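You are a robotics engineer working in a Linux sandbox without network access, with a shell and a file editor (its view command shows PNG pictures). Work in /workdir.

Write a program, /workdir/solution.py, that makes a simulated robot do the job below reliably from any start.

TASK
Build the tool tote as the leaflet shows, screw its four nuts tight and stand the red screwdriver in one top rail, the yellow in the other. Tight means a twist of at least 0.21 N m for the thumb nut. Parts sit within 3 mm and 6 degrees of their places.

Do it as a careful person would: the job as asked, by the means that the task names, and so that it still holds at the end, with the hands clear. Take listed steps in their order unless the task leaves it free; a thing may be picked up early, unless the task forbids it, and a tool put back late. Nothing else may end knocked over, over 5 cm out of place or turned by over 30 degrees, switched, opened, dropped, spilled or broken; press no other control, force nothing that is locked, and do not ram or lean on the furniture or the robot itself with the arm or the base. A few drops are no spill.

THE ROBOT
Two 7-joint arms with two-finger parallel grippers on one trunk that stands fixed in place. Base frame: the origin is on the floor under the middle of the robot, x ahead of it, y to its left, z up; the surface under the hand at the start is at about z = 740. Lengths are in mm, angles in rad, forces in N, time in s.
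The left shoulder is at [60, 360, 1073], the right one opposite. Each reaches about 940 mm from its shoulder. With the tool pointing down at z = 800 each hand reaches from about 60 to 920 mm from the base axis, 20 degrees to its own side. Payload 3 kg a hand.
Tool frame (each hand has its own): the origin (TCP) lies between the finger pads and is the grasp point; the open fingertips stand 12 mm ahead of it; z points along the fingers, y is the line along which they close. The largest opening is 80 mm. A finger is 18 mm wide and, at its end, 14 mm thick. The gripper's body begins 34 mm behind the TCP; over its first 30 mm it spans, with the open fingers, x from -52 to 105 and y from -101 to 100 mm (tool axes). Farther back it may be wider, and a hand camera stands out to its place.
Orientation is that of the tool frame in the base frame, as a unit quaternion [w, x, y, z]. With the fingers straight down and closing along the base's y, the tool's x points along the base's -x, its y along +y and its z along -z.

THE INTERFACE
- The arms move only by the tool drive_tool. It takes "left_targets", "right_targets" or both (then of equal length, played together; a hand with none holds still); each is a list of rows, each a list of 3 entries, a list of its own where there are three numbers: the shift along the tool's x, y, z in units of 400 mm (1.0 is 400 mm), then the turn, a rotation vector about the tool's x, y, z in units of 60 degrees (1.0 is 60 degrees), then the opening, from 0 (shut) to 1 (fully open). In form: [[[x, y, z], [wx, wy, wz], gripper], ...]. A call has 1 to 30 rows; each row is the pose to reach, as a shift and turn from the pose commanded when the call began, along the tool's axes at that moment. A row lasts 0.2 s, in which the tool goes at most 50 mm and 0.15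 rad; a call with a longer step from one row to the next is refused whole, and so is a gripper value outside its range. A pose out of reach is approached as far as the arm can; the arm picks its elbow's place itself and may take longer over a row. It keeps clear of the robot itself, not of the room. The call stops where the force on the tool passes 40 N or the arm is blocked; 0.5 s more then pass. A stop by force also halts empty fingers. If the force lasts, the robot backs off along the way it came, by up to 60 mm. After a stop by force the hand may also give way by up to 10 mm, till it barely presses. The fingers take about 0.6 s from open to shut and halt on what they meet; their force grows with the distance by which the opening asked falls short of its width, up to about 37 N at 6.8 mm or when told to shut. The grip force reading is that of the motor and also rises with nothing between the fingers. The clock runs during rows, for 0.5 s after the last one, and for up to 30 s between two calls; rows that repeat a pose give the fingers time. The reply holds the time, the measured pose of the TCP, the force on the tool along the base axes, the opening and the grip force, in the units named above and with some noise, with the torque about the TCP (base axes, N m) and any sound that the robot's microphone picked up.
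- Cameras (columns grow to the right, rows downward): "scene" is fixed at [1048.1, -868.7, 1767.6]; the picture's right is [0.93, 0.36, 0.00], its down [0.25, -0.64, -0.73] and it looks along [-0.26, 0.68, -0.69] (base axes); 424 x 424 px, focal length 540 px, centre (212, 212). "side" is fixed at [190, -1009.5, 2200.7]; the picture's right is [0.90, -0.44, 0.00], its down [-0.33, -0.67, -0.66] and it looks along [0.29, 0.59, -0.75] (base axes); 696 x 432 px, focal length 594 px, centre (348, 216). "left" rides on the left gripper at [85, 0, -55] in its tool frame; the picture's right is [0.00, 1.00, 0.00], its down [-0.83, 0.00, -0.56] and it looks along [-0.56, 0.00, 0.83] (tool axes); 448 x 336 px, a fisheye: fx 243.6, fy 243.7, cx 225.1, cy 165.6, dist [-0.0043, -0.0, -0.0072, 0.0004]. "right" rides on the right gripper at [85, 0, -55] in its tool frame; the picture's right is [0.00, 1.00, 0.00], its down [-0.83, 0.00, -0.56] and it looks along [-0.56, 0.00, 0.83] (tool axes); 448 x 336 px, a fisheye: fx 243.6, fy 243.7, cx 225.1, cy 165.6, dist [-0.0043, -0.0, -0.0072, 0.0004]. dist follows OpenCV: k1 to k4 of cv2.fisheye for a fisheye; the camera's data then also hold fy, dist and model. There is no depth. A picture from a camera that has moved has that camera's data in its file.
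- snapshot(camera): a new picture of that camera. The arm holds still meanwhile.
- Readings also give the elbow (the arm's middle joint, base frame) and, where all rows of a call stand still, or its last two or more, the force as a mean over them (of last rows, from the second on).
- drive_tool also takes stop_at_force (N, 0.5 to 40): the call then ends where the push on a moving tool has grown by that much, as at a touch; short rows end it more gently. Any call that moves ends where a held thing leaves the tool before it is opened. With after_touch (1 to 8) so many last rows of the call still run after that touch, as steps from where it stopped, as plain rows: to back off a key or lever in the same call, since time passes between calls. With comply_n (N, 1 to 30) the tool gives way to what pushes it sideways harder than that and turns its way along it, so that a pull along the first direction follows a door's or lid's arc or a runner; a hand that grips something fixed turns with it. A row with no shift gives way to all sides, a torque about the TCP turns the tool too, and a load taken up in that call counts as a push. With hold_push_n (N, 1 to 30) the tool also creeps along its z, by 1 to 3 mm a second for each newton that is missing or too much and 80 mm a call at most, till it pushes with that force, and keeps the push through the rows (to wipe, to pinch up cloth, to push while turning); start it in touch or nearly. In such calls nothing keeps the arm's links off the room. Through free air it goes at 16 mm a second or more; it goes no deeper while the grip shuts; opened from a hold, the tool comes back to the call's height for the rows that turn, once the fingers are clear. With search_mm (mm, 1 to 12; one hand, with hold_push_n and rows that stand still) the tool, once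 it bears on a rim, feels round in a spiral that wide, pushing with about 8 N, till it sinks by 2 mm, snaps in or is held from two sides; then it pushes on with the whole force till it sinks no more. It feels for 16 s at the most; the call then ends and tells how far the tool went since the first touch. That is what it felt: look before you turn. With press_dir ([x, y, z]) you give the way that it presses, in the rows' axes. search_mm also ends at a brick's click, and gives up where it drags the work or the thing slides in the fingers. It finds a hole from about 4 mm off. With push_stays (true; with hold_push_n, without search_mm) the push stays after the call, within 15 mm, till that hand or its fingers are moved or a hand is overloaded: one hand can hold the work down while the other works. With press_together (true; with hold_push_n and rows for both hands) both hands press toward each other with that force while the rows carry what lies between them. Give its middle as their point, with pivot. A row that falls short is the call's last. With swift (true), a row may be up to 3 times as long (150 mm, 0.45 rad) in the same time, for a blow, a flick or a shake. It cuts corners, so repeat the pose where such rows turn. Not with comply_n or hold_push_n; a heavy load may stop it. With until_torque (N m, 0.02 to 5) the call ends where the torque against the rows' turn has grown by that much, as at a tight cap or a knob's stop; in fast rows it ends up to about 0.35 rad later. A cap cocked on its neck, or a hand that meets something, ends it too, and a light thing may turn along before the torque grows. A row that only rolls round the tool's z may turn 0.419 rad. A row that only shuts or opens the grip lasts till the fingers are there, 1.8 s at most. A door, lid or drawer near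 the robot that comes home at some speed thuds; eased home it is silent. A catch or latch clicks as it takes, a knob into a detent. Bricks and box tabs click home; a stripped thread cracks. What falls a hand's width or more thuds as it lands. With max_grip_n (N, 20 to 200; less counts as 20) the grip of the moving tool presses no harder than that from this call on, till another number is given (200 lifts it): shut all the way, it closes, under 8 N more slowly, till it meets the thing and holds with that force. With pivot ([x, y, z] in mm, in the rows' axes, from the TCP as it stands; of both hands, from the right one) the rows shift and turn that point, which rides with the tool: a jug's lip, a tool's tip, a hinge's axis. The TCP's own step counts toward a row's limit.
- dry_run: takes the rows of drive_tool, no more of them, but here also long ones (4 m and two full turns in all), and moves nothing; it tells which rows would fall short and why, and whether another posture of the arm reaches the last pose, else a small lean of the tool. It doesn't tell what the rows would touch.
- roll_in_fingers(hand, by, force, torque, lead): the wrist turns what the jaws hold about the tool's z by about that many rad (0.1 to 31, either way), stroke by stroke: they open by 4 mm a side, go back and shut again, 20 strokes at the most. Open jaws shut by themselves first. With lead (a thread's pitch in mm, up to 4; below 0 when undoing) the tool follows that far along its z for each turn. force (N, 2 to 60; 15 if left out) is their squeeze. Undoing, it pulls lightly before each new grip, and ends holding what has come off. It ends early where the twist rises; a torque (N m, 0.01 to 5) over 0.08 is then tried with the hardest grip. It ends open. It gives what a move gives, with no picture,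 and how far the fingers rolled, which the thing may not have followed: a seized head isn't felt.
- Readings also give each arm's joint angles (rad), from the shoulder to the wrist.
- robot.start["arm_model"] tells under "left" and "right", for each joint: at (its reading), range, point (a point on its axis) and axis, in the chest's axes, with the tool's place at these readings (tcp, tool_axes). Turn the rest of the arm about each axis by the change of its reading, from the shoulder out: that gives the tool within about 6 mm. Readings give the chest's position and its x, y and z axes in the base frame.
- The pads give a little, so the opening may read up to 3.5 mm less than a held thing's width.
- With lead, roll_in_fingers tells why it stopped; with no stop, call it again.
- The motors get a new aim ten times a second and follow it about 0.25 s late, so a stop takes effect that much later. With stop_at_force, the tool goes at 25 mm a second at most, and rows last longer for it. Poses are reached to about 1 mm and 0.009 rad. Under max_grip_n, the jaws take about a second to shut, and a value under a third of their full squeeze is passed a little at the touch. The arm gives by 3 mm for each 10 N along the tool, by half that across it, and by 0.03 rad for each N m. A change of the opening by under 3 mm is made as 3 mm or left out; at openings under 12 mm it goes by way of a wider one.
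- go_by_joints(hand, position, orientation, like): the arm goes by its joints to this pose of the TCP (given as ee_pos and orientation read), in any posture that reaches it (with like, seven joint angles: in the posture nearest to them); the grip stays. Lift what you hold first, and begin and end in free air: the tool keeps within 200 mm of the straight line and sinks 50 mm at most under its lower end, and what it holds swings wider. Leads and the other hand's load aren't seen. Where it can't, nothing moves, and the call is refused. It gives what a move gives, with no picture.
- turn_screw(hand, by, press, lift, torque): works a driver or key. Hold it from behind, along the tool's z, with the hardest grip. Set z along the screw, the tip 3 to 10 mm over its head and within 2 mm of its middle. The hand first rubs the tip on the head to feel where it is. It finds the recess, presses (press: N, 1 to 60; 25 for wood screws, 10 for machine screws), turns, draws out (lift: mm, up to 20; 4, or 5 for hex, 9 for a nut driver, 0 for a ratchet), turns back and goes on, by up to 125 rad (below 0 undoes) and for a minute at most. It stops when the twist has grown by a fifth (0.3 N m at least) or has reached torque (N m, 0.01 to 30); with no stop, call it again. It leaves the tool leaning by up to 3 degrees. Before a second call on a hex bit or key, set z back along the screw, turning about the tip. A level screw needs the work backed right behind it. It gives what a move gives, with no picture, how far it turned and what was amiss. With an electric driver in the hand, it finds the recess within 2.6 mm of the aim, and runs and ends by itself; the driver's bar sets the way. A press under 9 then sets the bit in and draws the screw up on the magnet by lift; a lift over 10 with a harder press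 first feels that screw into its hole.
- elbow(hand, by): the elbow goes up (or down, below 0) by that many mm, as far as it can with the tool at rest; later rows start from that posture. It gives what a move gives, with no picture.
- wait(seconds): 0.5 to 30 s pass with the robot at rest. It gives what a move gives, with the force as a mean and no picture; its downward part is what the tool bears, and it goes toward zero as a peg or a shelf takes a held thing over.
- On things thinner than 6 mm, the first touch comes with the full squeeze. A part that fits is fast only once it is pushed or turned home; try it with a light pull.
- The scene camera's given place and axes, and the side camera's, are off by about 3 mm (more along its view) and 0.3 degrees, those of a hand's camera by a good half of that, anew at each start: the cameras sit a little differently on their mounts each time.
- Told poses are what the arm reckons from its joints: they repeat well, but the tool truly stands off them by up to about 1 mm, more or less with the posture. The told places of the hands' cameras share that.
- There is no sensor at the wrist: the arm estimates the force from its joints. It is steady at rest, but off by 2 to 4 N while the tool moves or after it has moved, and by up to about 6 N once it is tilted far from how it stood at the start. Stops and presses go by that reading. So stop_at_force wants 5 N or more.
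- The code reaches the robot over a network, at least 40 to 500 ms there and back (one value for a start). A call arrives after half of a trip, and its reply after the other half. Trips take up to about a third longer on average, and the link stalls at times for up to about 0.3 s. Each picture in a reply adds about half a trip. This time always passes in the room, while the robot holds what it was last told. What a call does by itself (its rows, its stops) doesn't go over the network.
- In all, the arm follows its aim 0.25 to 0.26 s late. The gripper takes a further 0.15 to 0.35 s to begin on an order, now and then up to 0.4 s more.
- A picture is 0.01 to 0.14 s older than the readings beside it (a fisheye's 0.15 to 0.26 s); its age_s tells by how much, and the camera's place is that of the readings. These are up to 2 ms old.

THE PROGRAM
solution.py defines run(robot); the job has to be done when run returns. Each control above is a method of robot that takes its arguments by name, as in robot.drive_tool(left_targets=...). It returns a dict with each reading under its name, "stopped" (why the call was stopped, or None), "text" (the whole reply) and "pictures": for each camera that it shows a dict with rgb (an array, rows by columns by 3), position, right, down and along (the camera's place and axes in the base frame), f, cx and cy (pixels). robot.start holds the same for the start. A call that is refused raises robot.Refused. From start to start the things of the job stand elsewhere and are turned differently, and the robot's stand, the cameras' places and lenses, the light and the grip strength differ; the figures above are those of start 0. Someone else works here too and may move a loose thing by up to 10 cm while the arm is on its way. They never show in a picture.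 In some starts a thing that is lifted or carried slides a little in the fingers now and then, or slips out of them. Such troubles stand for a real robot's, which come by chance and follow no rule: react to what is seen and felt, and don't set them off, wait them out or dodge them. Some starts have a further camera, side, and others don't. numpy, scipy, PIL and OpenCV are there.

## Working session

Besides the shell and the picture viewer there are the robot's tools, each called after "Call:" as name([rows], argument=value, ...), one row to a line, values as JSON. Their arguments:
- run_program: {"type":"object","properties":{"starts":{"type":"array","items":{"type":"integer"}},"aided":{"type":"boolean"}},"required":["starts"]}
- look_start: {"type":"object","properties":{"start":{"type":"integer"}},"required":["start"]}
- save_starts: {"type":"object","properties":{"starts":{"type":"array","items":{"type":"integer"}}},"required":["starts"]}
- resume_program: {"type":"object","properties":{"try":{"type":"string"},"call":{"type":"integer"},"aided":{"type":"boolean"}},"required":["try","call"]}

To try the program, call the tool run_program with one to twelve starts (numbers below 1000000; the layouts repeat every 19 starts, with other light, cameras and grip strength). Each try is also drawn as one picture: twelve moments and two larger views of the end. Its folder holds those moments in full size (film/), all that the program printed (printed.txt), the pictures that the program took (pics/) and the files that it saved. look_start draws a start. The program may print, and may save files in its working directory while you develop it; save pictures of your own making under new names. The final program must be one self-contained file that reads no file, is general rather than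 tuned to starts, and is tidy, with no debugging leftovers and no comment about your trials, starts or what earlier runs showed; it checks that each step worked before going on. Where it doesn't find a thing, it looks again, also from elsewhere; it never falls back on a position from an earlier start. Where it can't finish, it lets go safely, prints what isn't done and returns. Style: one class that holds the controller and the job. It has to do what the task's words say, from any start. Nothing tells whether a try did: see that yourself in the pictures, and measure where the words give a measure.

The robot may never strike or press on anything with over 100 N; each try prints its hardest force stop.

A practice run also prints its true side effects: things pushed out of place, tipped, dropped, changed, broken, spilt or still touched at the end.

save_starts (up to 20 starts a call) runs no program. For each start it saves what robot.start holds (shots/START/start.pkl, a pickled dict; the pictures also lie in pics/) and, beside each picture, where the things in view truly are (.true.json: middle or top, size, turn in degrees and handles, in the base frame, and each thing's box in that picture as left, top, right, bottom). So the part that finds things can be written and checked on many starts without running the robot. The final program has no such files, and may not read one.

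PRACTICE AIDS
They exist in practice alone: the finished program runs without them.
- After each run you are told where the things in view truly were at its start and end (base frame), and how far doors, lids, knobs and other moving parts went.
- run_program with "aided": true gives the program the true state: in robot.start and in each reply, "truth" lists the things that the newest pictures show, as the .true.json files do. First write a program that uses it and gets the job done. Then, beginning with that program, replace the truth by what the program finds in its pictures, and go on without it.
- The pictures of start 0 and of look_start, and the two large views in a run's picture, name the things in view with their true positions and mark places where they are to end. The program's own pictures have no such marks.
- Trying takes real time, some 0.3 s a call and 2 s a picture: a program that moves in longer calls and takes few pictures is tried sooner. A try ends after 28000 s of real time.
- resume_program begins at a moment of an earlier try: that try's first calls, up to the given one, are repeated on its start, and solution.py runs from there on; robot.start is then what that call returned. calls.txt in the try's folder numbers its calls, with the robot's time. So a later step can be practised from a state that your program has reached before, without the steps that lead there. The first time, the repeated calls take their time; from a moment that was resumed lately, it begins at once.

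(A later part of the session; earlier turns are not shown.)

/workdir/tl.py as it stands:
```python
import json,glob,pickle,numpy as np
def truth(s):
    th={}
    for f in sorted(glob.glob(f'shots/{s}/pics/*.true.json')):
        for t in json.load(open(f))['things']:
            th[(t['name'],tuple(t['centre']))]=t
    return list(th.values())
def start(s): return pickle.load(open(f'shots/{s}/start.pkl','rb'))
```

View /workdir/v/s0_scene.png

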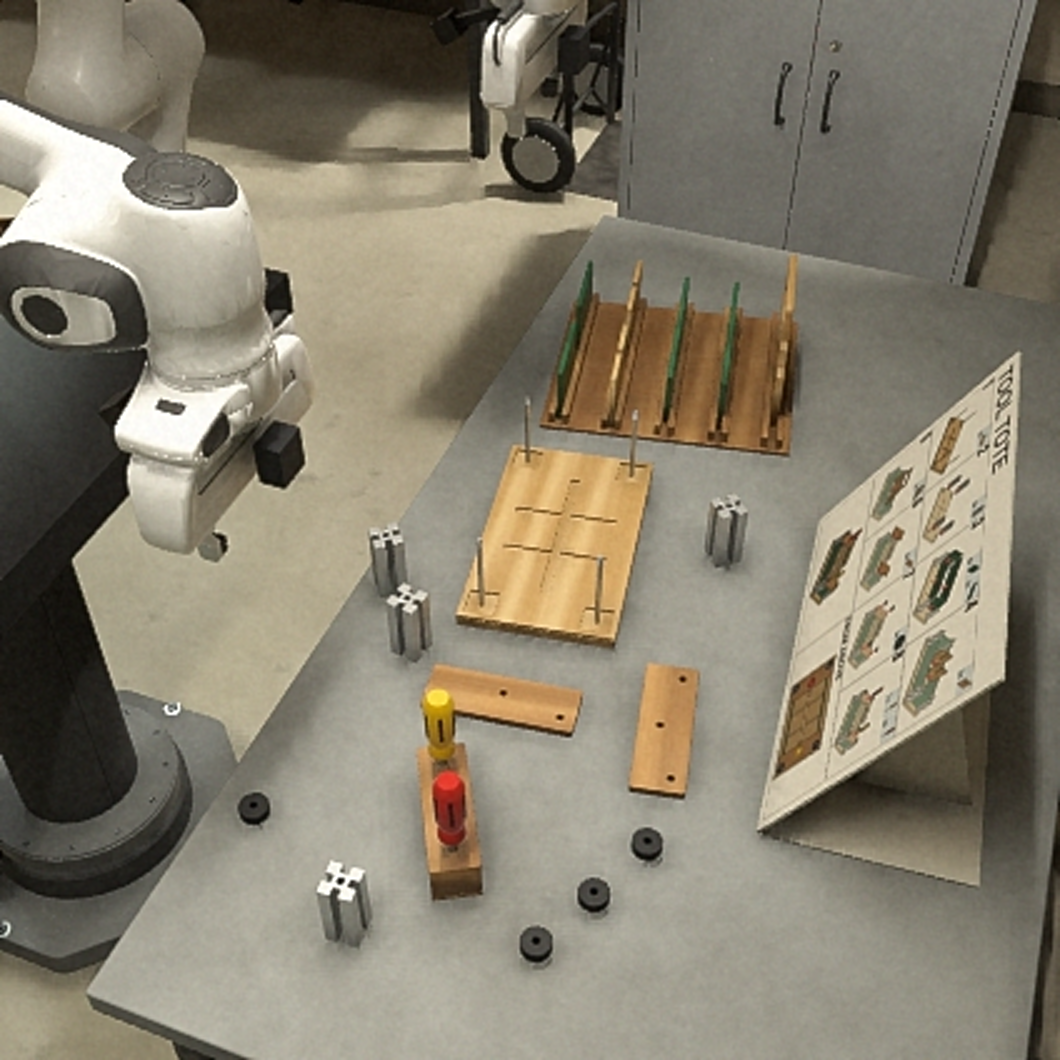

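View /workdir/v/s0_right.png

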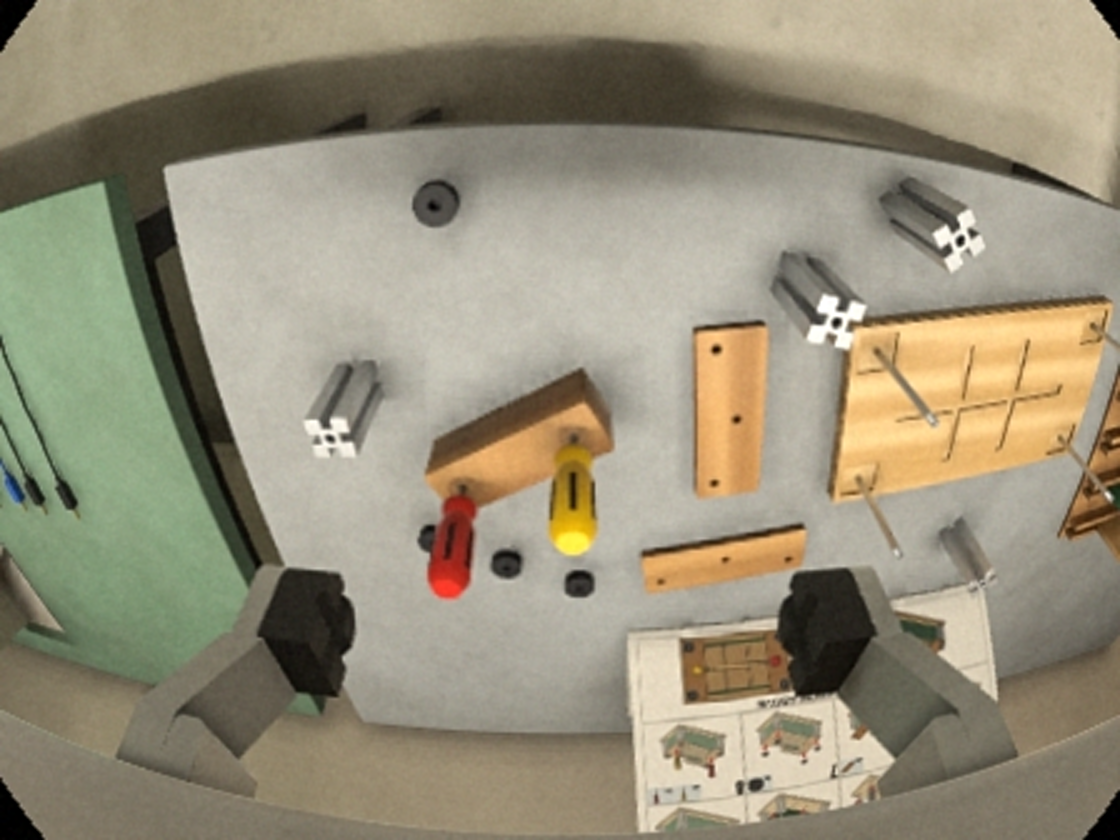

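```bash
cd /workdir && python3 -c "
from tl import *
import cv2
for s in range(19):
    d=start(s)
    T=truth(s)
    g=lambda n:[ (int(t['centre'][0]),int(t['centre'][1]),int(t['yaw'])) for t in T if t['name']==n]
    print(s,len(d['pictures']),'floor',g('tote floor'),'hb',g('handle board'),'sd',g('short screwdriver'),'\n     posts',g('slotted corner post'),'rails',g('top rail'), [t['foot_top_z'][0] for t in T if t['name']=='tote floor'], set(t['name'] for t in T)-{'tote floor','handle board','short screwdriver','slotted corner post','top rail','long side board','short end board','notched divider'})
    print('     ',d['left_ee_pos'],d['right_ee_pos'],d['pictures']['scene']['position'],d['pictures']['scene']['f'],d['pictures']['scene']['rgb'].shape,d['pictures']['left']['f'],d['pictures']['right']['f'],d['pictures']['left']['rgb'].shape)
ims=[cv2.resize(start(s)['pictures']['scene']['rgb'][:,:,::-1],(400,400)) for s in range(19)]+[np.zeros((400,400,3),np.uint8)]
cv2.imwrite('v/all_scene.png',np.vstack([np.hstack(ims[i*5:i*5+5]) for i in range(4)]))
"
```

```text
0 4 floor [(696, 125, -81)] hb [(847, 489, -79)] sd [(753, -293, -61), (710, -217, -61)] 
     posts [(865, 174, -139), (608, -67, 81), (690, -371, 4), (550, 5, -50)] rails [(719, -100, -82), (877, -77, 11)] [740.0] set()
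      [579.2, 351.6, 1126.8] [555.7, -222.5, 1052.7] [1048.1 -868.7 1767.6] 540.1 (424, 424, 3) 243.6 243.6 (336, 448, 3)
1 4 floor [(730, 50, -90)] hb [(846, 340, -99)] sd [(942, -349, -102), (960, -264, -102)] 
     posts [(873, -6, -22), (588, -264, 173), (605, -75, 81), (824, -373, 2)] rails [(757, -147, -87), (779, -276, -93)] [740.0] set()
      [644.9, 215.6, 1051.5] [573.1, -253.1, 1042.6] [ 966.  -783.7 1884.6] 580.0 (424, 424, 3) 243.6 243.6 (336, 448, 3)
2 4 floor [(815, 77, 96)] hb [(832, 417, -81)] sd [(876, -301, -91), (878, -213, -91)] 
     posts [(652, 104, 80), (610, 24, 129), (650, -73, -15), (638, -421, 25)] rails [(665, -166, 90), (719, -238, -91)] [740.0] set()
      [568.0, 222.5, 1109.3] [459.0, -232.7, 1033.4] [ 559.6 -676.6 1682.2] 398.3 (424, 424, 3) 243.6 243.6 (336, 448, 3)
3 4 floor [(720, 44, 175)] hb [(848, 356, -92)] sd [(882, -384, -92), (886, -296, -92)] 
     posts [(552, -130, -17), (801, -295, -92), (884, -86, 32), (758, -88, 106)] rails [(722, -150, 91), (746, -220, -89)] [740.0] set()
      [521.5, 196.7, 1129.0] [554.3, -275.9, 1030.7] [ 602.6  819.6 1453.9] 449.1 (424, 424, 3) 243.6 243.6 (336, 448, 3)
4 4 floor [(754, 63, 11)] hb [(861, 329, -99)] sd [(858, -337, -100), (874, -250, -100)] 
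     posts [(576, -373, -108), (716, -361, -43), (604, -237, 97), (808, -94, 13)] rails [(555, -51, -180), (712, -220, -135)] [740.0] set()
      [559.6, 225.4, 1063.9] [506.4, -194.1, 1089.7] [ 528.7 -837.1 1472.4] 395.4 (424, 424, 3) 243.6 243.6 (336, 448, 3)
5 4 floor [(790, 95, 93)] hb [(848, 429, -88)] sd [(889, -263, -97), (899, -176, -97)] 
     posts [(618, -79, -35), (632, 31, 164), (637, -257, 117), (717, -250, -78)] rails [(762, -92, 89), (763, -172, -90)] [740.0] set()
      [459.2, 238.5, 1082.7] [608.9, -187.4, 1085.3] [ 684.2  890.1 1475.4] 433.6 (424, 424, 3) 243.6 243.6 (336, 448, 3)
6 4 floor [(669, 160, -178)] hb [(841, 475, -104)] sd [(865, -224, -125), (915, -152, -125)] 
     posts [(603, -269, 131), (559, -106, -33), (598, 20, -101), (703, -263, 159)] rails [(798, -27, 117), (686, -168, 83)] [740.0] set()
      [470.5, 236.8, 1102.5] [544.7, -118.4, 1092.6] [ 573.4 -573.7 1596.5] 411.9 (424, 424, 3) 243.6 243.6 (336, 448, 3)
7 4 floor [(766, 2, -176)] hb [(842, 311, -76)] sd [(773, -507, -96), (781, -420, -96)] 
     posts [(888, -260, -77), (567, -380, 25), (655, -559, -123), (587, -102, -49)] rails [(704, -251, 79), (714, -347, -93)] [740.0] set()
      [552.1, 248.3, 1044.9] [491.3, -295.3, 1031.7] [  672.4 -1021.8  1896.5] 528.0 (424, 424, 3) 243.6 243.6 (336, 448, 3)
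8 4 floor [(736, 52, -89)] hb [(867, 399, -77)] sd [(951, -326, -92), (953, -238, -92)] 
     posts [(611, -176, -24), (650, -284, -35), (903, -133, 110), (618, -472, 133)] rails [(744, -187, -103), (906, -450, -88)] [740.0] set()
      [557.8, 186.6, 1081.2] [542.5, -323.4, 1104.7] [ 612.2 -616.2 1733.6] 371.7 (424, 424, 3) 243.6 243.6 (336, 448, 3)
9 4 floor [(737, 170, -17)] hb [(839, 458, -98)] sd [(801, -287, -82), (789, -201, -82)] 
     posts [(669, 13, -82), (654, -226, -80), (588, -165, -130), (755, -360, 58)] rails [(847, -51, 87), (667, -92, -94)] [740.0] set()
      [457.8, 299.7, 1053.3] [588.6, -243.8, 1085.7] [ 878.1 -559.3 1678.4] 424.1 (424, 424, 3) 243.6 243.6 (336, 448, 3)
10 4 floor [(730, 150, -90)] hb [(889, 481, -85)] sd [(831, -189, -104), (852, -104, -104)] 
     posts [(679, -78, 157), (638, -293, -124), (736, -240, 173), (667, -224, 103)] rails [(573, 215, -176), (590, -141, 170)] [740.0] set()
      [507.9, 302.0, 1114.0] [416.7, -580.4, 1055.6] [ 446.5 -716.6 1736.9] 475.3 (424, 424, 3) 243.6 243.6 (336, 448, 3)
11 4 floor [(758, 44, 176)] hb [(839, 367, -74)] sd [(861, -343, -114), (896, -263, -114)] 
     posts [(577, -143, -82), (662, -325, 31), (584, -85, 176), (726, -328, 35)] rails [(757, -140, 109), (711, -242, -88)] [740.0] set()
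      [513.0, 196.0, 1113.3] [607.8, -275.0, 1066.6] [ 560.7  629.2 1657.6] 421.6 (424, 424, 3) 243.6 243.6 (336, 448, 3)
12 4 floor [(732, 120, -12)] hb [(867, 383, -99)] sd [(917, -366, -93), (922, -278, -93)] 
     posts [(563, -350, 36), (879, -197, 178), (776, -472, -131), (723, -360, -8)] rails [(701, -74, -73), (772, -232, -91)] [740.0] set()
      [552.6, 202.7, 1120.3] [504.9, -265.5, 1099.5] [ 539.4  850.2 1457.5] 408.2 (424, 424, 3) 243.6 243.6 (336, 448, 3)
13 4 floor [(722, 66, -178)] hb [(844, 331, -94)] sd [(927, -315, -76), (906, -230, -76)] 
     posts [(842, -368, -21), (861, -72, 2), (590, -376, -169), (782, -74, -127)] rails [(784, -169, 95), (719, -301, 150)] [740.0] set()
      [492.3, 210.2, 1032.8] [486.1, -180.1, 1071.4] [ 527.6  733.  1553.1] 451.8 (424, 424, 3) 243.6 243.6 (336, 448, 3)
14 4 floor [(788, -76, -101)] hb [(862, 276, -101)] sd [(736, -452, -116), (775, -373, -116)] 
     posts [(574, 94, 155), (558, -257, 177), (617, -288, 73), (567, -376, 168)] rails [(573, -54, 12), (803, -283, -84)] [740.0] set()
      [602.6, 155.6, 1051.8] [488.3, -320.5, 1111.2] [  781.6 -1133.   1724.7] 553.4 (424, 424, 3) 243.6 243.6 (336, 448, 3)
15 4 floor [(705, 18, -86)] hb [(865, 369, -78)] sd [(929, -360, -96), (939, -272, -96)] 
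     posts [(761, -348, -98), (580, -133, -79), (864, -149, -126), (672, -407, -94)] rails [(735, -191, 79), (723, -282, -89)] [740.0] set()
      [589.4, 210.0, 1083.2] [561.3, -280.9, 1078.2] [ 974.4  745.1 1472.5] 411.3 (424, 424, 3) 243.6 243.6 (336, 448, 3)
16 4 floor [(705, 59, 14)] hb [(836, 352, -94)] sd [(929, -311, -90), (929, -223, -90)] 
     posts [(593, -344, -168), (577, -216, -6), (679, -443, 164), (618, -137, 64)] rails [(749, -115, 89), (715, -250, 145)] [740.0] set()
      [612.5, 287.3, 1099.0] [480.1, -215.8, 1085.0] [ 538.6 -790.  1467.6] 425.5 (424, 424, 3) 243.6 243.6 (336, 448, 3)
17 4 floor [(721, 8, -179)] hb [(855, 308, -85)] sd [(890, -399, -85), (883, -312, -85)] 
     posts [(707, -123, 54), (606, -451, -60), (851, -151, -134), (573, -181, 145)] rails [(716, -205, 85), (700, -300, -89)] [740.0] set()
      [593.2, 222.4, 1075.5] [555.6, -384.1, 1113.7] [-202.3 -884.5 1584.5] 574.3 (424, 424, 3) 243.6 243.6 (336, 448, 3)
18 4 floor [(764, 81, 173)] hb [(866, 375, -81)] sd [(776, -339, -73), (750, -255, -73)] 
     posts [(581, 46, 176), (788, -73, 67), (579, -5, -82), (622, -398, 131)] rails [(733, -161, 85), (900, -382, -82)] [740.0] set()
      [597.8, 299.7, 1076.4] [556.8, -252.7, 1084.2] [ 954.8  751.8 1578.2] 412.0 (424, 424, 3) 243.6 243.6 (336, 448, 3)
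```

View /workdir/v/all_scene.png

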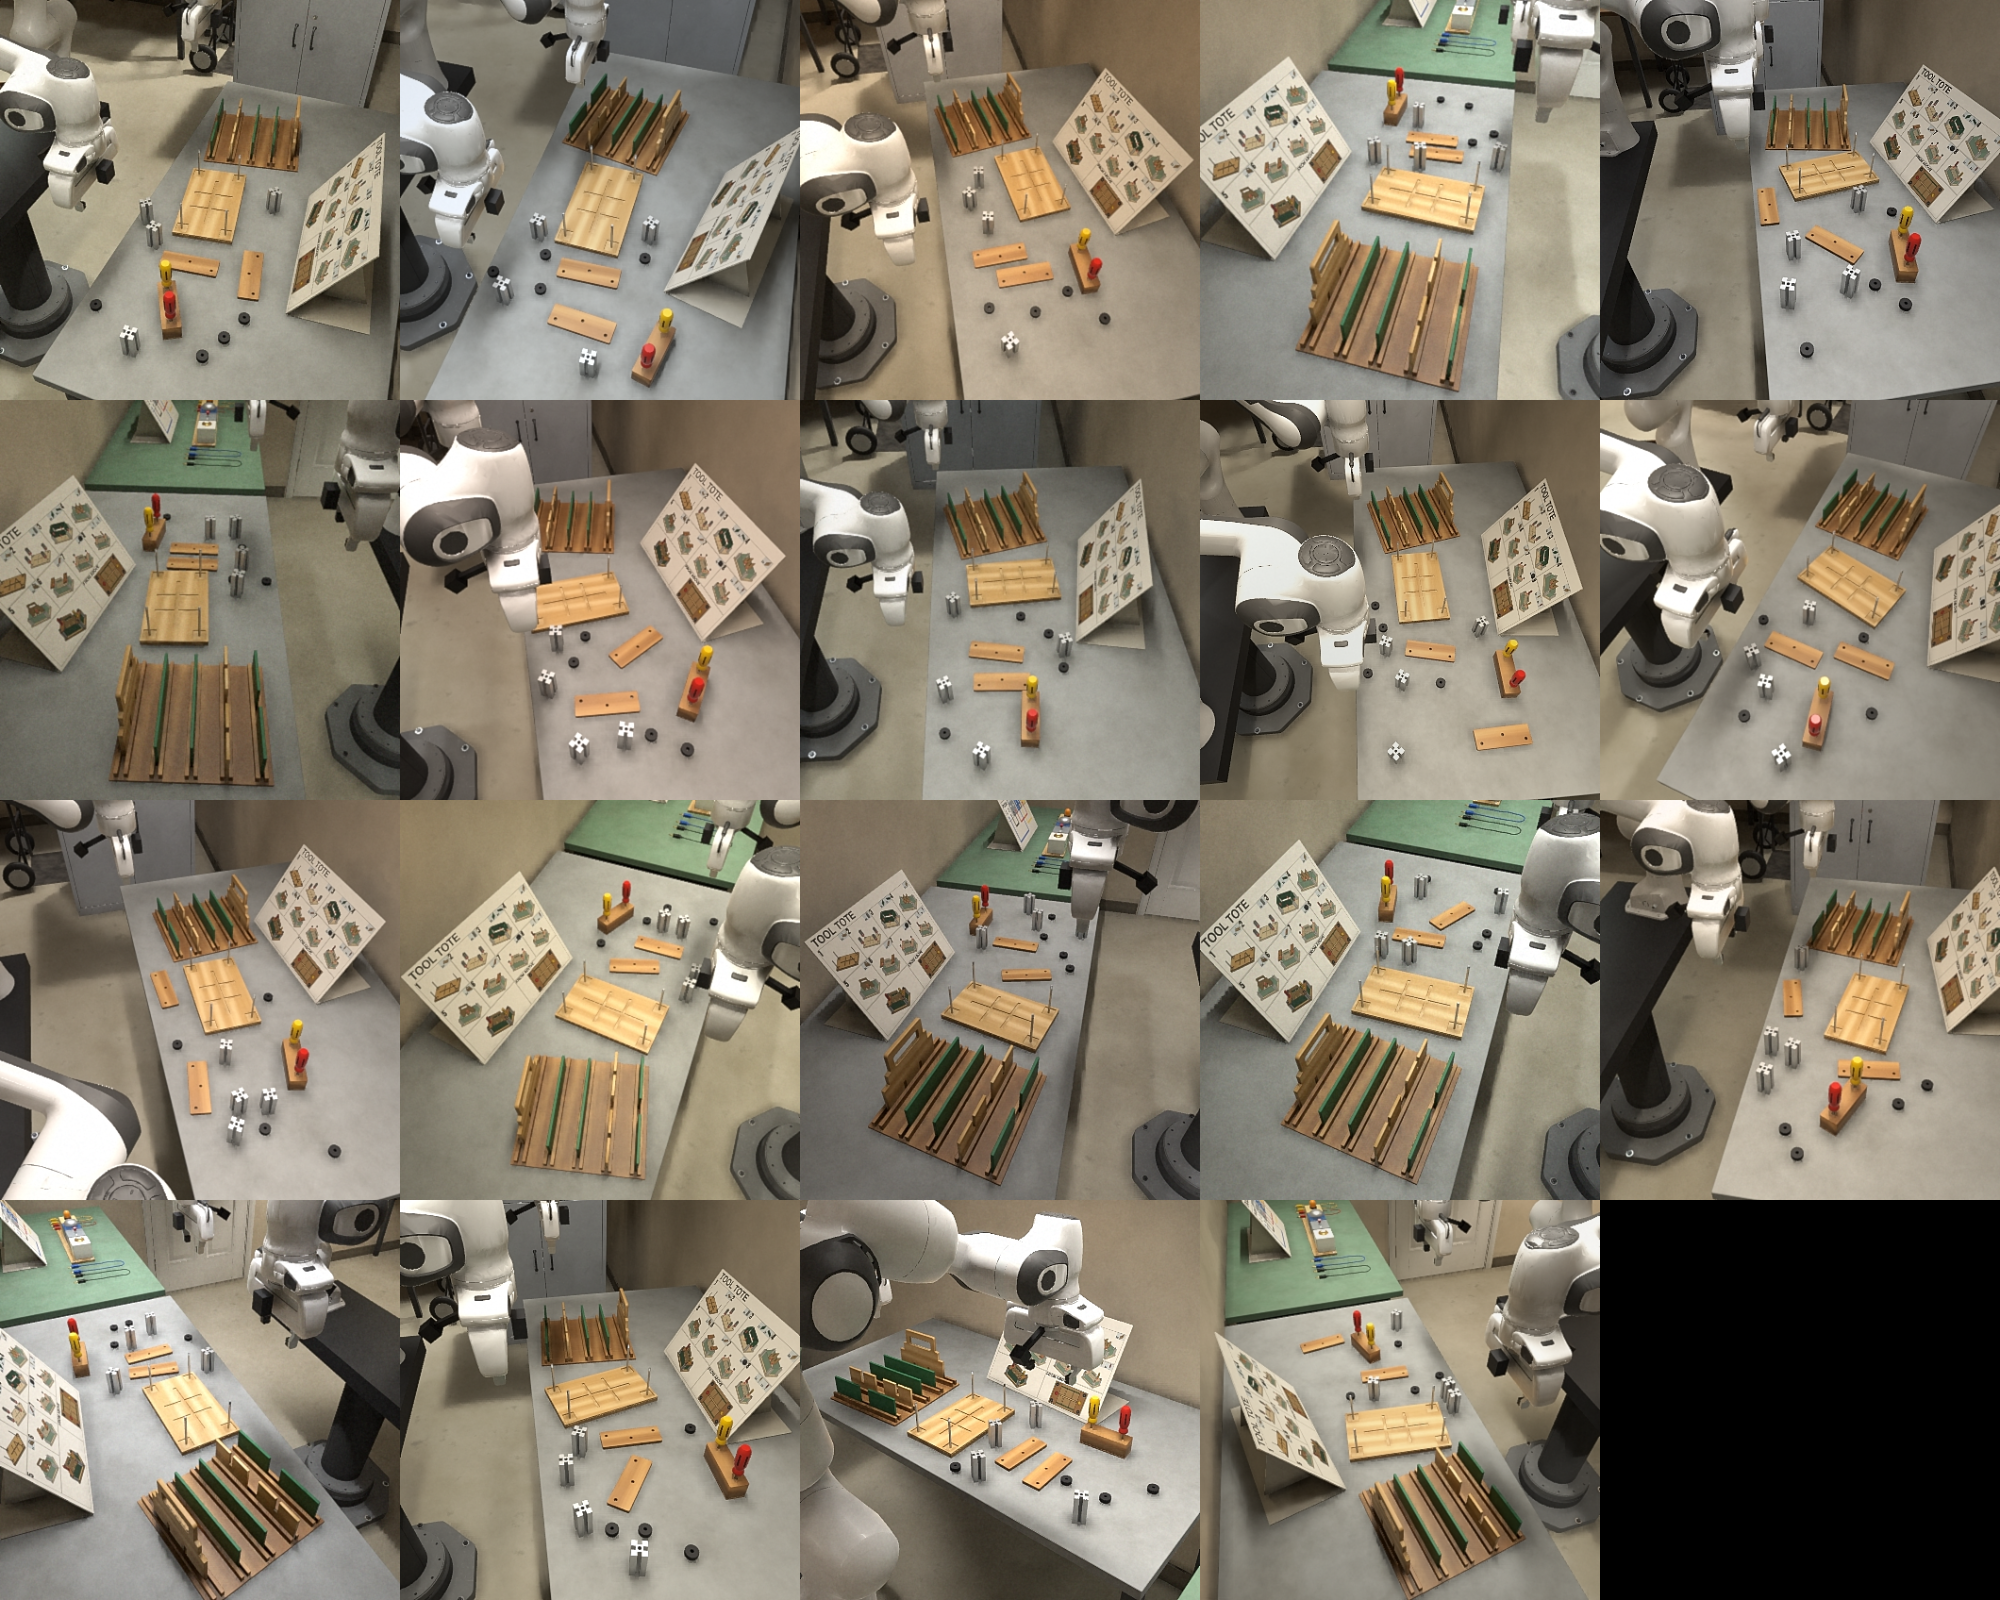

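```bash
cd /workdir && cat > cam.py <<'EOF'
import numpy as np, cv2
class Cam:
    def __init__(s,p):
        s.rgb=p.get('rgb'); s.pos=np.array(p['position'],float)
        s.R=np.array([p['right'],p['down'],p['along']],float)
        s.f=p['f']; s.fy=p.get('fy',p['f']); s.cx=p['cx']; s.cy=p['cy']
        s.fish=p.get('model')=='fisheye'; s.k=np.array(p.get('dist',[0,0,0,0]),float)
    def proj(s,P):
        q=(np.asarray(P,float)-s.pos)@s.R.T
        if s.fish:
            r=np.hypot(q[...,0],q[...,1])+1e-12; t=np.arctan2(r,q[...,2]); t2=t*t
            td=t*(1+t2*(s.k[0]+t2*(s.k[1]+t2*(s.k[2]+t2*s.k[3]))))
            return np.stack([s.cx+s.f*td*q[...,0]/r,s.cy+s.fy*td*q[...,1]/r],-1)
        return np.stack([s.cx+s.f*q[...,0]/q[...,2],s.cy+s.fy*q[...,1]/q[...,2]],-1)
    def ray(s,uv):
        uv=np.asarray(uv,float); x=(uv[...,0]-s.cx)/s.f; y=(uv[...,1]-s.cy)/s.fy
        if s.fish:
            td=np.hypot(x,y)+1e-12; t=td.copy()
            for _ in range(8):
                t2=t*t; t=td/(1+t2*(s.k[0]+t2*(s.k[1]+t2*(s.k[2]+t2*s.k[3]))))
            d=np.stack([np.sin(t)*x/td,np.sin(t)*y/td,np.cos(t)],-1)
        else:
            d=np.stack([x,y,np.ones_like(x)],-1); d/=np.linalg.norm(d,axis=-1,keepdims=True)
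        return d@s.R
    def onz(s,uv,z):
        d=s.ray(uv); return s.pos+d*((z-s.pos[2])/d[...,2])[...,None]
def tri(cams,uvs):
    A=np.zeros((3,3));b=np.zeros(3)
    for c,uv in zip(cams,uvs):
        d=c.ray(uv); M=np.eye(3)-np.outer(d,d); A+=M; b+=M@c.pos
    return np.linalg.solve(A,b)
EOF
python3 -c "
from tl import *; from cam import *
d=start(0); sc=Cam(d['pictures']['scene']); sd=Cam(d['pictures']['side']); r=Cam(d['pictures']['right'])
print(sc.onz([760/2.5,830/2.5],740), sc.onz([980/2.5,882/2.5],740), sc.onz([818/2.5,522/2.5],740))
print(tri([sc,sd],[[1019/2.5,353/2.5],[425,101]]),tri([sc,sd],[[1004/2.5,680/2.5],[512,202]]))
for uv in [[90,997],[606,217]]: print(sc.onz(np.array(uv)/2.5,740))
print(sd.onz([593,312],740),sd.onz([380,420],740),sd.onz([383,75],740))
"
```

```text
[ 991.2403763  -148.93518726  740.        ] [1182.21133174 -132.14781245  740.        ] [952.79626797 268.32279727 740.        ]
[1105.38333457  287.01232622  994.90806284] [1132.77727412 -154.45610839  970.18455419]
[ 523.77863868 -499.91425044  740.        ]
[523.08320136 801.09386209 740.        ]
[1226.36146151 -493.06666177  740.        ] [ 527.4873346  -503.87671309  740.        ] [1229.75549653  782.59152635  740.        ]
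```

```bash
cd /workdir && cat > base.txt <<'EOF'
import numpy as np, cv2, pickle, time
from scipy.spatial.transform import Rotation as Rot
def quat2R(q): return Rot.from_quat([q[1],q[2],q[3],q[0]]).as_matrix()
def R2quat(R):
    q=Rot.from_matrix(R).as_quat(); return [q[3],q[0],q[1],q[2]]
def down(yaw=0.,pitch=0.):
    R0=np.array([[-1,0,0],[0,1,0],[0,0,-1.]])
    return Rot.from_euler('z',yaw,degrees=True).as_matrix()@Rot.from_euler('y',-pitch,degrees=True).as_matrix()@R0
class B:
    def __init__(s,robot):
        s.r=robot; s.last=robot.start; s.g={'left':1.,'right':1.}; s.n=0
    def pose(s,h): return np.array(s.last[h+'_ee_pos']),quat2R(s.last[h+'_orientation'])
    def rows(s,h,p,R,g=None,step=45,astep=0.14):
        p0,R0=s.pose(h); d=R0.T@(np.array(p,float)-p0); w=Rot.from_matrix(R0.T@R).as_rotvec()
        n=int(max(1,np.ceil(np.linalg.norm(d)/step),np.ceil(np.linalg.norm(w)/astep)))
        g=s.g[h] if g is None else g
        return [[list(d*i/n/400),list(w*i/n/(np.pi/3)),g] for i in range(1,n+1)]
    def move(s,h,p,R,g=None,step=45,**kw):
        rows=s.rows(h,p,R,g,step)
        if g is not None: s.g[h]=g
        s.last=s.r.drive_tool(**{h+'_targets':rows[:30]},**kw)
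        if len(rows)>30 and not s.last['stopped']: return s.move(h,p,R,g,step,**kw)
        return s.last
    def snap(s,c,name=None):
        r=s.r.snapshot(camera=c); p=r['pictures'][c]
        if name: pickle.dump((p,{k:v for k,v in s.last.items() if k not in('pictures',)}),open(name+'.pkl','wb'))
        return p
EOF
cat base.txt > solution.py; cat >> solution.py <<'EOF'
def run(robot):
    b=B(robot)
    print(dir(robot))
    o=np.array([991,-149,740.]); u=np.array([-38,417,0.]); u/=np.linalg.norm(u)
    n=np.array([-0.85,-0.08,0.52]); n-=u*(n@u); n/=np.linalg.norm(n); v=np.cross(u,n); v*=np.sign(v[2])
    R=down(5,24)
    cam=np.array([85,0,-55.])
    t=time.time()
    r=b.move('right',[700,-100,1050],R); print(r['text'],list(r),list(r['pictures']),time.time()-t)
    k=0
    for a,c,d in [(210,170,260),(60,230,150),(160,230,150),(260,230,150),(360,230,150),(360,140,150),(260,140,150),(160,140,150),(60,140,150),(90,80,170),(300,80,170)]:
        pc=o+u*a+v*c+n*d
        p=pc-R@cam
        r=b.move('right',p,R); print(p,r['right_ee_pos'],r['stopped'],r['time_s'],time.time()-t)
        b.snap('right',f'leaf{k}'); k+=1
    print(robot.snapshot(camera='right')['text'])
EOF
```

```text
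(no output)
```

Call:
run_program(starts=[0], aided=true)

```text
start 0: the program ran to its end; ended at 18 s after 24 calls; force stops 0; side effects: none; picture: runs/002_start0/film.png
truly, at the start (base frame, mm): tote floor middle [696.0, 125.0, 793.0], turned -81.0 degrees; slotted corner post middle [865.0, 174.0, 777.0], turned -139.0 degrees; slotted corner post middle [608.0, -67.0, 777.0], turned 81.0 degrees; slotted corner post middle [690.0, -371.0, 777.0], turned 4.0 degrees; slotted corner post middle [550.0, 5.0, 777.0], turned -50.0 degrees; long side board middle [723.0, 466.0, 781.0], turned -79.0 degrees; short end board middle [613.0, 373.0, 781.0], turned -79.0 degrees; notched divider middle [675.0, 383.0, 783.0], turned -79.0 degrees; long side board middle [785.0, 477.0, 781.0], turned -79.0 degrees; short end board middle [586.0, 511.0, 781.0], turned -79.0 degrees; notched divider middle [648.0, 525.0, 783.0], turned -79.0 degrees; handle board middle [847.0, 489.0, 820.0], turned -79.0 degrees; top rail middle [719.0, -100.0, 745.0], turned -82.0 degrees; short screwdriver middle [753.0, -293.0, 812.0], turned -61.0 degrees; top rail middle [877.0, -77.0, 745.0], turned 11.0 degrees; short screwdriver middle [710.0, -217.0, 812.0], turned -61.0 degrees
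truly, at the end (base frame, mm): tote floor middle [696.0, 125.0, 793.0], turned -81.0 degrees; slotted corner post middle [865.0, 174.0, 777.0], turned -139.0 degrees; slotted corner post middle [608.0, -67.0, 777.0], turned 81.0 degrees; slotted corner post middle [690.0, -371.0, 777.0], turned 4.0 degrees; slotted corner post middle [550.0, 5.0, 777.0], turned -50.0 degrees; long side board middle [723.0, 466.0, 781.0], turned -79.0 degrees; short end board middle [613.0, 373.0, 781.0], turned -79.0 degrees; notched divider middle [675.0, 383.0, 783.0], turned -79.0 degrees; long side board middle [785.0, 477.0, 781.0], turned -79.0 degrees; short end board middle [586.0, 511.0, 781.0], turned -79.0 degrees; notched divider middle [648.0, 525.0, 783.0], turned -79.0 degrees; handle board middle [847.0, 489.0, 820.0], turned -79.0 degrees; top rail middle [719.0, -100.0, 745.0], turned -82.0 degrees; short screwdriver middle [753.0, -293.0, 812.0], turned -61.0 degrees; top rail middle [877.0, -77.0, 745.0], turned 11.0 degrees; short screwdriver middle [710.0, -217.0, 812.0], turned -61.0 degrees
, '__module__', '__ne__', '__new__', '__reduce__', '__reduce_ex__', '__repr__', '__setattr__', '__sizeof__', '__static_attributes__', '__str__', '__subclasshook__', '__weakref__', '_answer', '_n', 'start']
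time_s: 1.6
left_ee_pos: [579.0, 351.5, 1126.9]
left_orientation: [0.0, 0.001, 1.0, 0.0]
left_wrist_force: [0.7, 0.6, -0.2]
left_torque: [-0.03, 0.21, 0.12]
left_gripper_width: 79.9
left_grip_force: 0.2
left_joint angles: [0.023, -0.12, -0.005, 2.065, -0.002, 1.199, 0.016]
left_elbow: [103.9, 359.0, 1397.1]
right_ee_pos: [699.3, -99.1, 1049.7]
right_orientation: [0.207, -0.042, 0.977, 0.008]
right_wrist_force: [-0.7, 0.5, -0.1]
right_torque: [0.02, -0.19, -0.11]
right_gripper_width: 79.9
right_grip_force: 0.1
right_joint angles: [0.288, 0.281, 0.12, 1.885, -0.286, 0.597, 0.518]
right_elbow: [217.0, -303.2, 1354.0]
right joints allow a turn about the tool's z of: [1.745, -4.363]
chest position: [-0.1, -0.2, 1072.8]
chest axes: [[1.0, 0.0001, 0.0001], [-0.0001, 1.0, 0.0001], [-0.0001, -0.0001, 1.0]] ['stopped', 'text', 'time_s', 'left_ee_pos', 'left_orientation', 'left_wrist_force', 'left_torque', 'left_gripper_width', 'left_grip_force', 'left_joint angles', 'left_elbow', 'right_ee_pos', 'right_orientation', 'right_wrist_force', 'right_torque', 'right_gripper_width', 'right_grip_force', 'right_joint angles', 'right_elbow', "right joints allow a turn about the tool's z of", 'chest position', 'chest axes', 'truth', 'pictures'] [] 1.7132482528686523
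[ 938.51202697   56.72451792 1004.76463444] [854.0, 0.1, 1020.9] None 3.8 4.203040361404419
[1076.76524648  -81.29839081  998.78768213] [855.4, -0.7, 1020.1] None 5.1 7.024242639541626
[1067.69013926   18.28896998  998.78768213] [855.4, -0.9, 1020.3] None 6.4 9.724495649337769
[1058.61503204  117.87633076  998.78768213] [855.3, -1.0, 1019.6] None 7.8 12.254498481750488
[1049.53992482  217.46369155  998.78768213] [854.7, 0.3, 1019.8] None 9.2 15.13259506225586
[1002.9165695   213.21504047  921.92278961] [855.3, -0.1, 1019.5] None 10.4 17.786673545837402
[1011.99167672  113.62767968  921.92278961] [855.3, 0.0, 1019.2] None 11.6 20.47910499572754
[1021.06678394   14.04031889  921.92278961] [855.4, -0.0, 1017.9] None 12.9 22.8495991230011
[1030.14189115  -85.5470419   921.92278961] [856.9, -2.0, 1016.6] None 14.4 25.550987720489502
[979.32651814 -60.0533947  881.0832032 ] [858.6, -3.2, 1013.6] None 15.8 28.260037899017334
[960.26879299 149.08006296 881.0832032 ] [858.6, -3.3, 1012.6] None 17.0 31.12728452682495
taken
```

```bash
cd /workdir && ls runs/002_start0 runs/002_start0/* | head -70; cat runs/002_start0/calls.txt | cut -c1-250 | head; head -c 1500 runs/002_start0/printed.txt; python3 -c "
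import pickle,cv2,glob
p,l=pickle.load(open(glob.glob('runs/002_start0/**/leaf0.pkl',recursive=True)[0],'rb'))
cv2.imwrite('v/a.png',cv2.resize(p['rgb'][::-1,::-1,::-1],None,fx=3,fy=3,interpolation=cv2.INTER_CUBIC))
print(l['text'])
"
```

```text
runs/002_start0/calls.txt
runs/002_start0/film.png
runs/002_start0/leaf0.pkl
runs/002_start0/leaf1.pkl
runs/002_start0/leaf10.pkl
runs/002_start0/leaf2.pkl
runs/002_start0/leaf3.pkl
runs/002_start0/leaf4.pkl
runs/002_start0/leaf5.pkl
runs/002_start0/leaf6.pkl
runs/002_start0/leaf7.pkl
runs/002_start0/leaf8.pkl
runs/002_start0/leaf9.pkl
runs/002_start0/printed.txt
runs/002_start0/solution.py

runs/002_start0:
calls.txt
film
film.png
leaf0.pkl
leaf1.pkl
leaf10.pkl
leaf2.pkl
leaf3.pkl
leaf4.pkl
leaf5.pkl
leaf6.pkl
leaf7.pkl
leaf8.pkl
leaf9.pkl
pics
printed.txt
solution.py

runs/002_start0/film:
00_0s.png
01_0s.png
02_5s.png
03_5s.png
04_5s.png
05_10s.png
06_10s.png
07_16s.png
08_16s.png
09_16s.png
10_18s.png
11_18s.png

runs/002_start0/pics:
000_left.json
000_left.png
000_right.json
000_right.png
000_scene.json
000_scene.png
000_side.json
000_side.png
003_right.json
003_right.png
006_right.json
006_right.png
008_right.json
008_right.png
010_right.json
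010_right.png
012_right.json
012_right.png
015_right.json
015_right.png
1 1.6 s drive_tool
2 3.8 s drive_tool
3 4.0 s snapshot
4 5.1 s drive_tool
5 5.3 s snapshot
6 6.4 s drive_tool
7 6.6 s snapshot
8 7.8 s drive_tool
9 8.0 s snapshot
10 9.2 s drive_tool
['Refused', '__class__', '__delattr__', '__dict__', '__dir__', '__doc__', '__eq__', '__firstlineno__', '__format__', '__ge__', '__getattr__', '__getattribute__', '__getstate__', '__gt__', '__hash__', '__init__', '__init_subclass__', '__le__', '__lt__', '__module__', '__ne__', '__new__', '__reduce__', '__reduce_ex__', '__repr__', '__setattr__', '__sizeof__', '__static_attributes__', '__str__', '__subclasshook__', '__weakref__', '_answer', '_n', 'start']
time_s: 1.6
left_ee_pos: [579.0, 351.5, 1126.9]
left_orientation: [0.0, 0.001, 1.0, 0.0]
left_wrist_force: [0.7, 0.6, -0.2]
left_torque: [-0.03, 0.21, 0.12]
left_gripper_width: 79.9
left_grip_force: 0.2
left_joint angles: [0.023, -0.12, -0.005, 2.065, -0.002, 1.199, 0.016]
left_elbow: [103.9, 359.0, 1397.1]
right_ee_pos: [699.3, -99.1, 1049.7]
right_orientation: [0.207, -0.042, 0.977, 0.008]
right_wrist_force: [-0.7, 0.5, -0.1]
right_torque: [0.02, -0.19, -0.11]
right_gripper_width: 79.9
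right_grip_force: 0.1
right_joint angles: [0.288, 0.281, 0.12, 1.885, -0.286, 0.597, 0.518]
right_elbow: [217.0, -303.2, 1354.0]
right joints allow a turn about the tool's z of: [1.745, -4.363]
chest position: [-0.1, -0.2, 1072.8]
chest axes: [[1.0, 0.0001, 0.0001], [-0.0001, 1.0, 0.0001], [-0.0001, -0.0001, 1.0]] ['stopped', 'text', 'time_s', 'left_ee_pos', 'left_orientation', 'left_wrist_force', 'left_torque', 'left_gripper_width', 'left_grip_force', 'left_joint angles', 'left_elbow', 'right_ee_pos', 'right_orientation', 'right_wrist_force', time_s: 3.8
left_ee_pos: [579.4, 351.9, 1126.8]
left_orientation: [0.0, 0.0, 1.0, 0.0]
left_wrist_force: [0.7, 0.1, -2.1]
left_torque: [0.06, 0.1, 0.11]
left_gripper_width: 79.9
left_grip_force: 0.0
left_joint angles: [0.021, -0.12, -0.005, 2.063, -0.002, 1.199, 0.016]
left_elbow: [103.9, 360.0, 1397.0]
right_ee_pos: [854.0, 0.1, 1020.9]
right_orientation: [0.209, -0.042, 0.977, 0.009]
right_wrist_force: [-0.5, -0.2, 0.2]
right_torque: [0.0, -0.09, 0.02]
right_gripper_width: 79.9
right_grip_force: 0.1
right_joint angles: [0.421, 1.133, 0.101, 0.538, -0.265, 1.087, 0.438]
right_elbow: [350.2, -221.1, 1133.0]
right hand out of reach, approached as far as the arm can: row 5 (row 5: the arm is stretched; short by 20.0 mm and 0.0 rad)
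right joints allow a turn about the tool's z of: [1.745, -4.014]
chest position: [-0.0, -0.1, 1072.8]
chest axes: [[1.0, 0.0, 0.0], [0.0, 1.0, 0.0], [0.0, 0.0, 1.0]]
```

View /workdir/v/a.png

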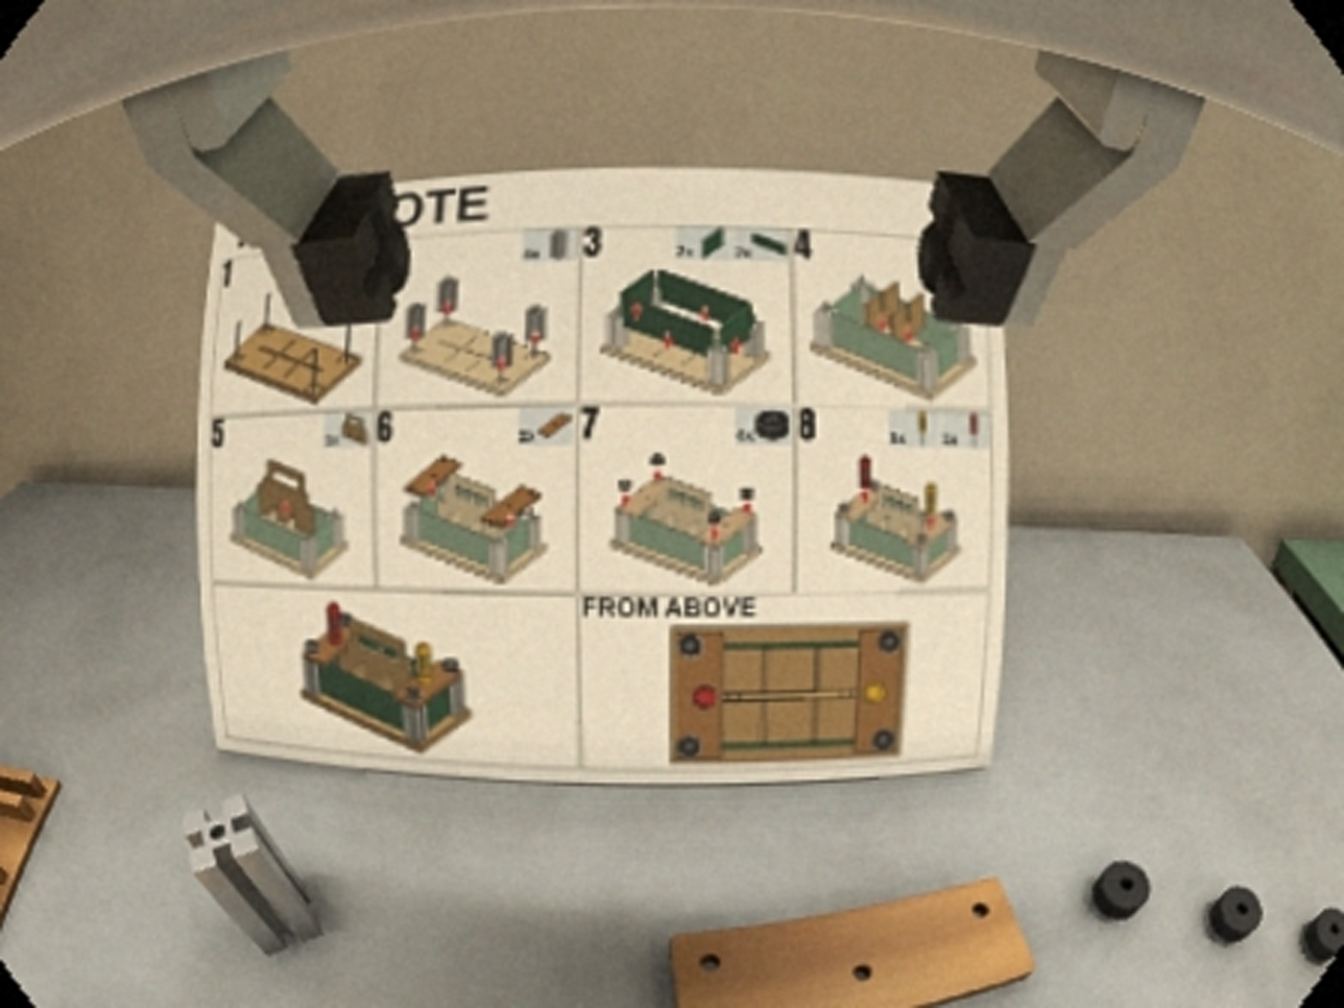

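```bash
cd /workdir && cat >> base.txt <<'EOF'
    def goto(s,h,p,yaw,pitch=0,g=None,**kw):
        """yaw/pitch interpolated so that long turns go the intended way"""
        y0,p0=s.yp.get(h,(0,0)); P0,_=s.pose(h); p=np.array(p,float)
        n=int(max(1,np.ceil(abs(yaw-y0)/90)))
        for i in range(1,n+1):
            r=s.move(h,P0+(p-P0)*i/n,down(y0+(yaw-y0)*i/n,p0+(pitch-p0)*i/n),g,**kw)
        s.yp[h]=(yaw,pitch)
        e=np.array(r[h+'_ee_pos'])-p
        print(h,p.round(1),yaw,pitch,'err',e.round(1),r['stopped'],'F',r[h+'_wrist_force'],'w',r[h+'_gripper_width'],r[h+'_grip_force'],'t',r['time_s'],[l for l in r['text'].split('\n') if 'reach' in l or 'sound' in l or 'hear' in l])
        return r
    yp={}
    def camto(s,h,pc,yaw,pitch,name,g=None):
        s.goto(h,np.array(pc)-down(yaw,pitch)@np.array([85,0,-55.]),yaw,pitch,g); s.snap(h,name)
EOF
cat base.txt > solution.py; cat >> solution.py <<'EOF'
def run(robot):
    b=B(robot)
    # floor
    b.goto('right',[500,-350,1050],0)
    b.camto('left',[640,125,1020],9,-20,'floor0')
    b.camto('left',[660,200,930],9,-20,'floor1')
    b.camto('left',[650,125,925],9,-20,'floor2')
    b.camto('left',[600,225,900],9,-10,'floor3')
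    b.camto('left',[560,125,930],9,10,'floor4')
    b.goto('left',[650,200,1000],9,0)
    b.camto('left',[700,20,930],99,0,'floor5')
    b.goto('left',[650,300,1000],9,0)
    b.camto('left',[560,450,980],11,0,'rack0')
    b.camto('left',[640,460,980],11,10,'rack1')
    b.camto('left',[720,470,960],11,25,'rack2')
    b.camto('left',[700,280,1000],101,0,'rack3')
    b.camto('left',[660,300,930],101,10,'rack4')
    b.goto('left',[550,400,1050],0,0)
    # post
    b.camto('right',[650,-371,900],4,-15,'post0')
    b.camto('right',[610,-371,860],4,0,'post1')
    b.goto('right',[600,-371,1000],4,0)
    b.camto('right',[660,-110,900],8,-15,'rail0')
    b.goto('right',[650,-200,1000],4,0)
    b.camto('right',[620,-310,930],29,15,'sd0')
    b.camto('right',[600,-330,870],29,35,'sd1')
    b.goto('right',[600,-300,950],0,0)
    b.camto('right',[510,-255,840],0,0,'nut0')
    b.camto('right',[490,-255,810],0,10,'nut1')
    b.goto('right',[600,-300,1000],0,0)
    # leaflet from above the hand
    b.goto('right',[700,-200,1050],-90,0)
    b.goto('right',[750,-150,1020],-160,-30)
    b.goto('right',[850,-50,950],-160,-70)
    b.snap('right','leaf0')
    b.goto('right',[900,0,900],-160,-70)
    b.snap('right','leaf1')
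EOF
cat > sh.py <<'EOF'
import pickle,cv2,sys,glob,numpy as np
def lastrun(): return sorted(glob.glob('runs/*'))[-1]
def load(n,run=None): return pickle.load(open(f'{run or lastrun()}/{n}.pkl','rb'))
if __name__=='__main__':
    sc=float(sys.argv[1]); ncol=int(sys.argv[2])
    ims=[cv2.resize(load(n)[0]['rgb'][:,:,::-1],None,fx=sc,fy=sc,interpolation=cv2.INTER_CUBIC) for n in sys.argv[3:]]
    while len(ims)%ncol: ims.append(ims[0]*0)
    cv2.imwrite('v/a.png',np.vstack([np.hstack(ims[i:i+ncol]) for i in range(0,len(ims),ncol)]))
EOF
```

```text
(no output)
```

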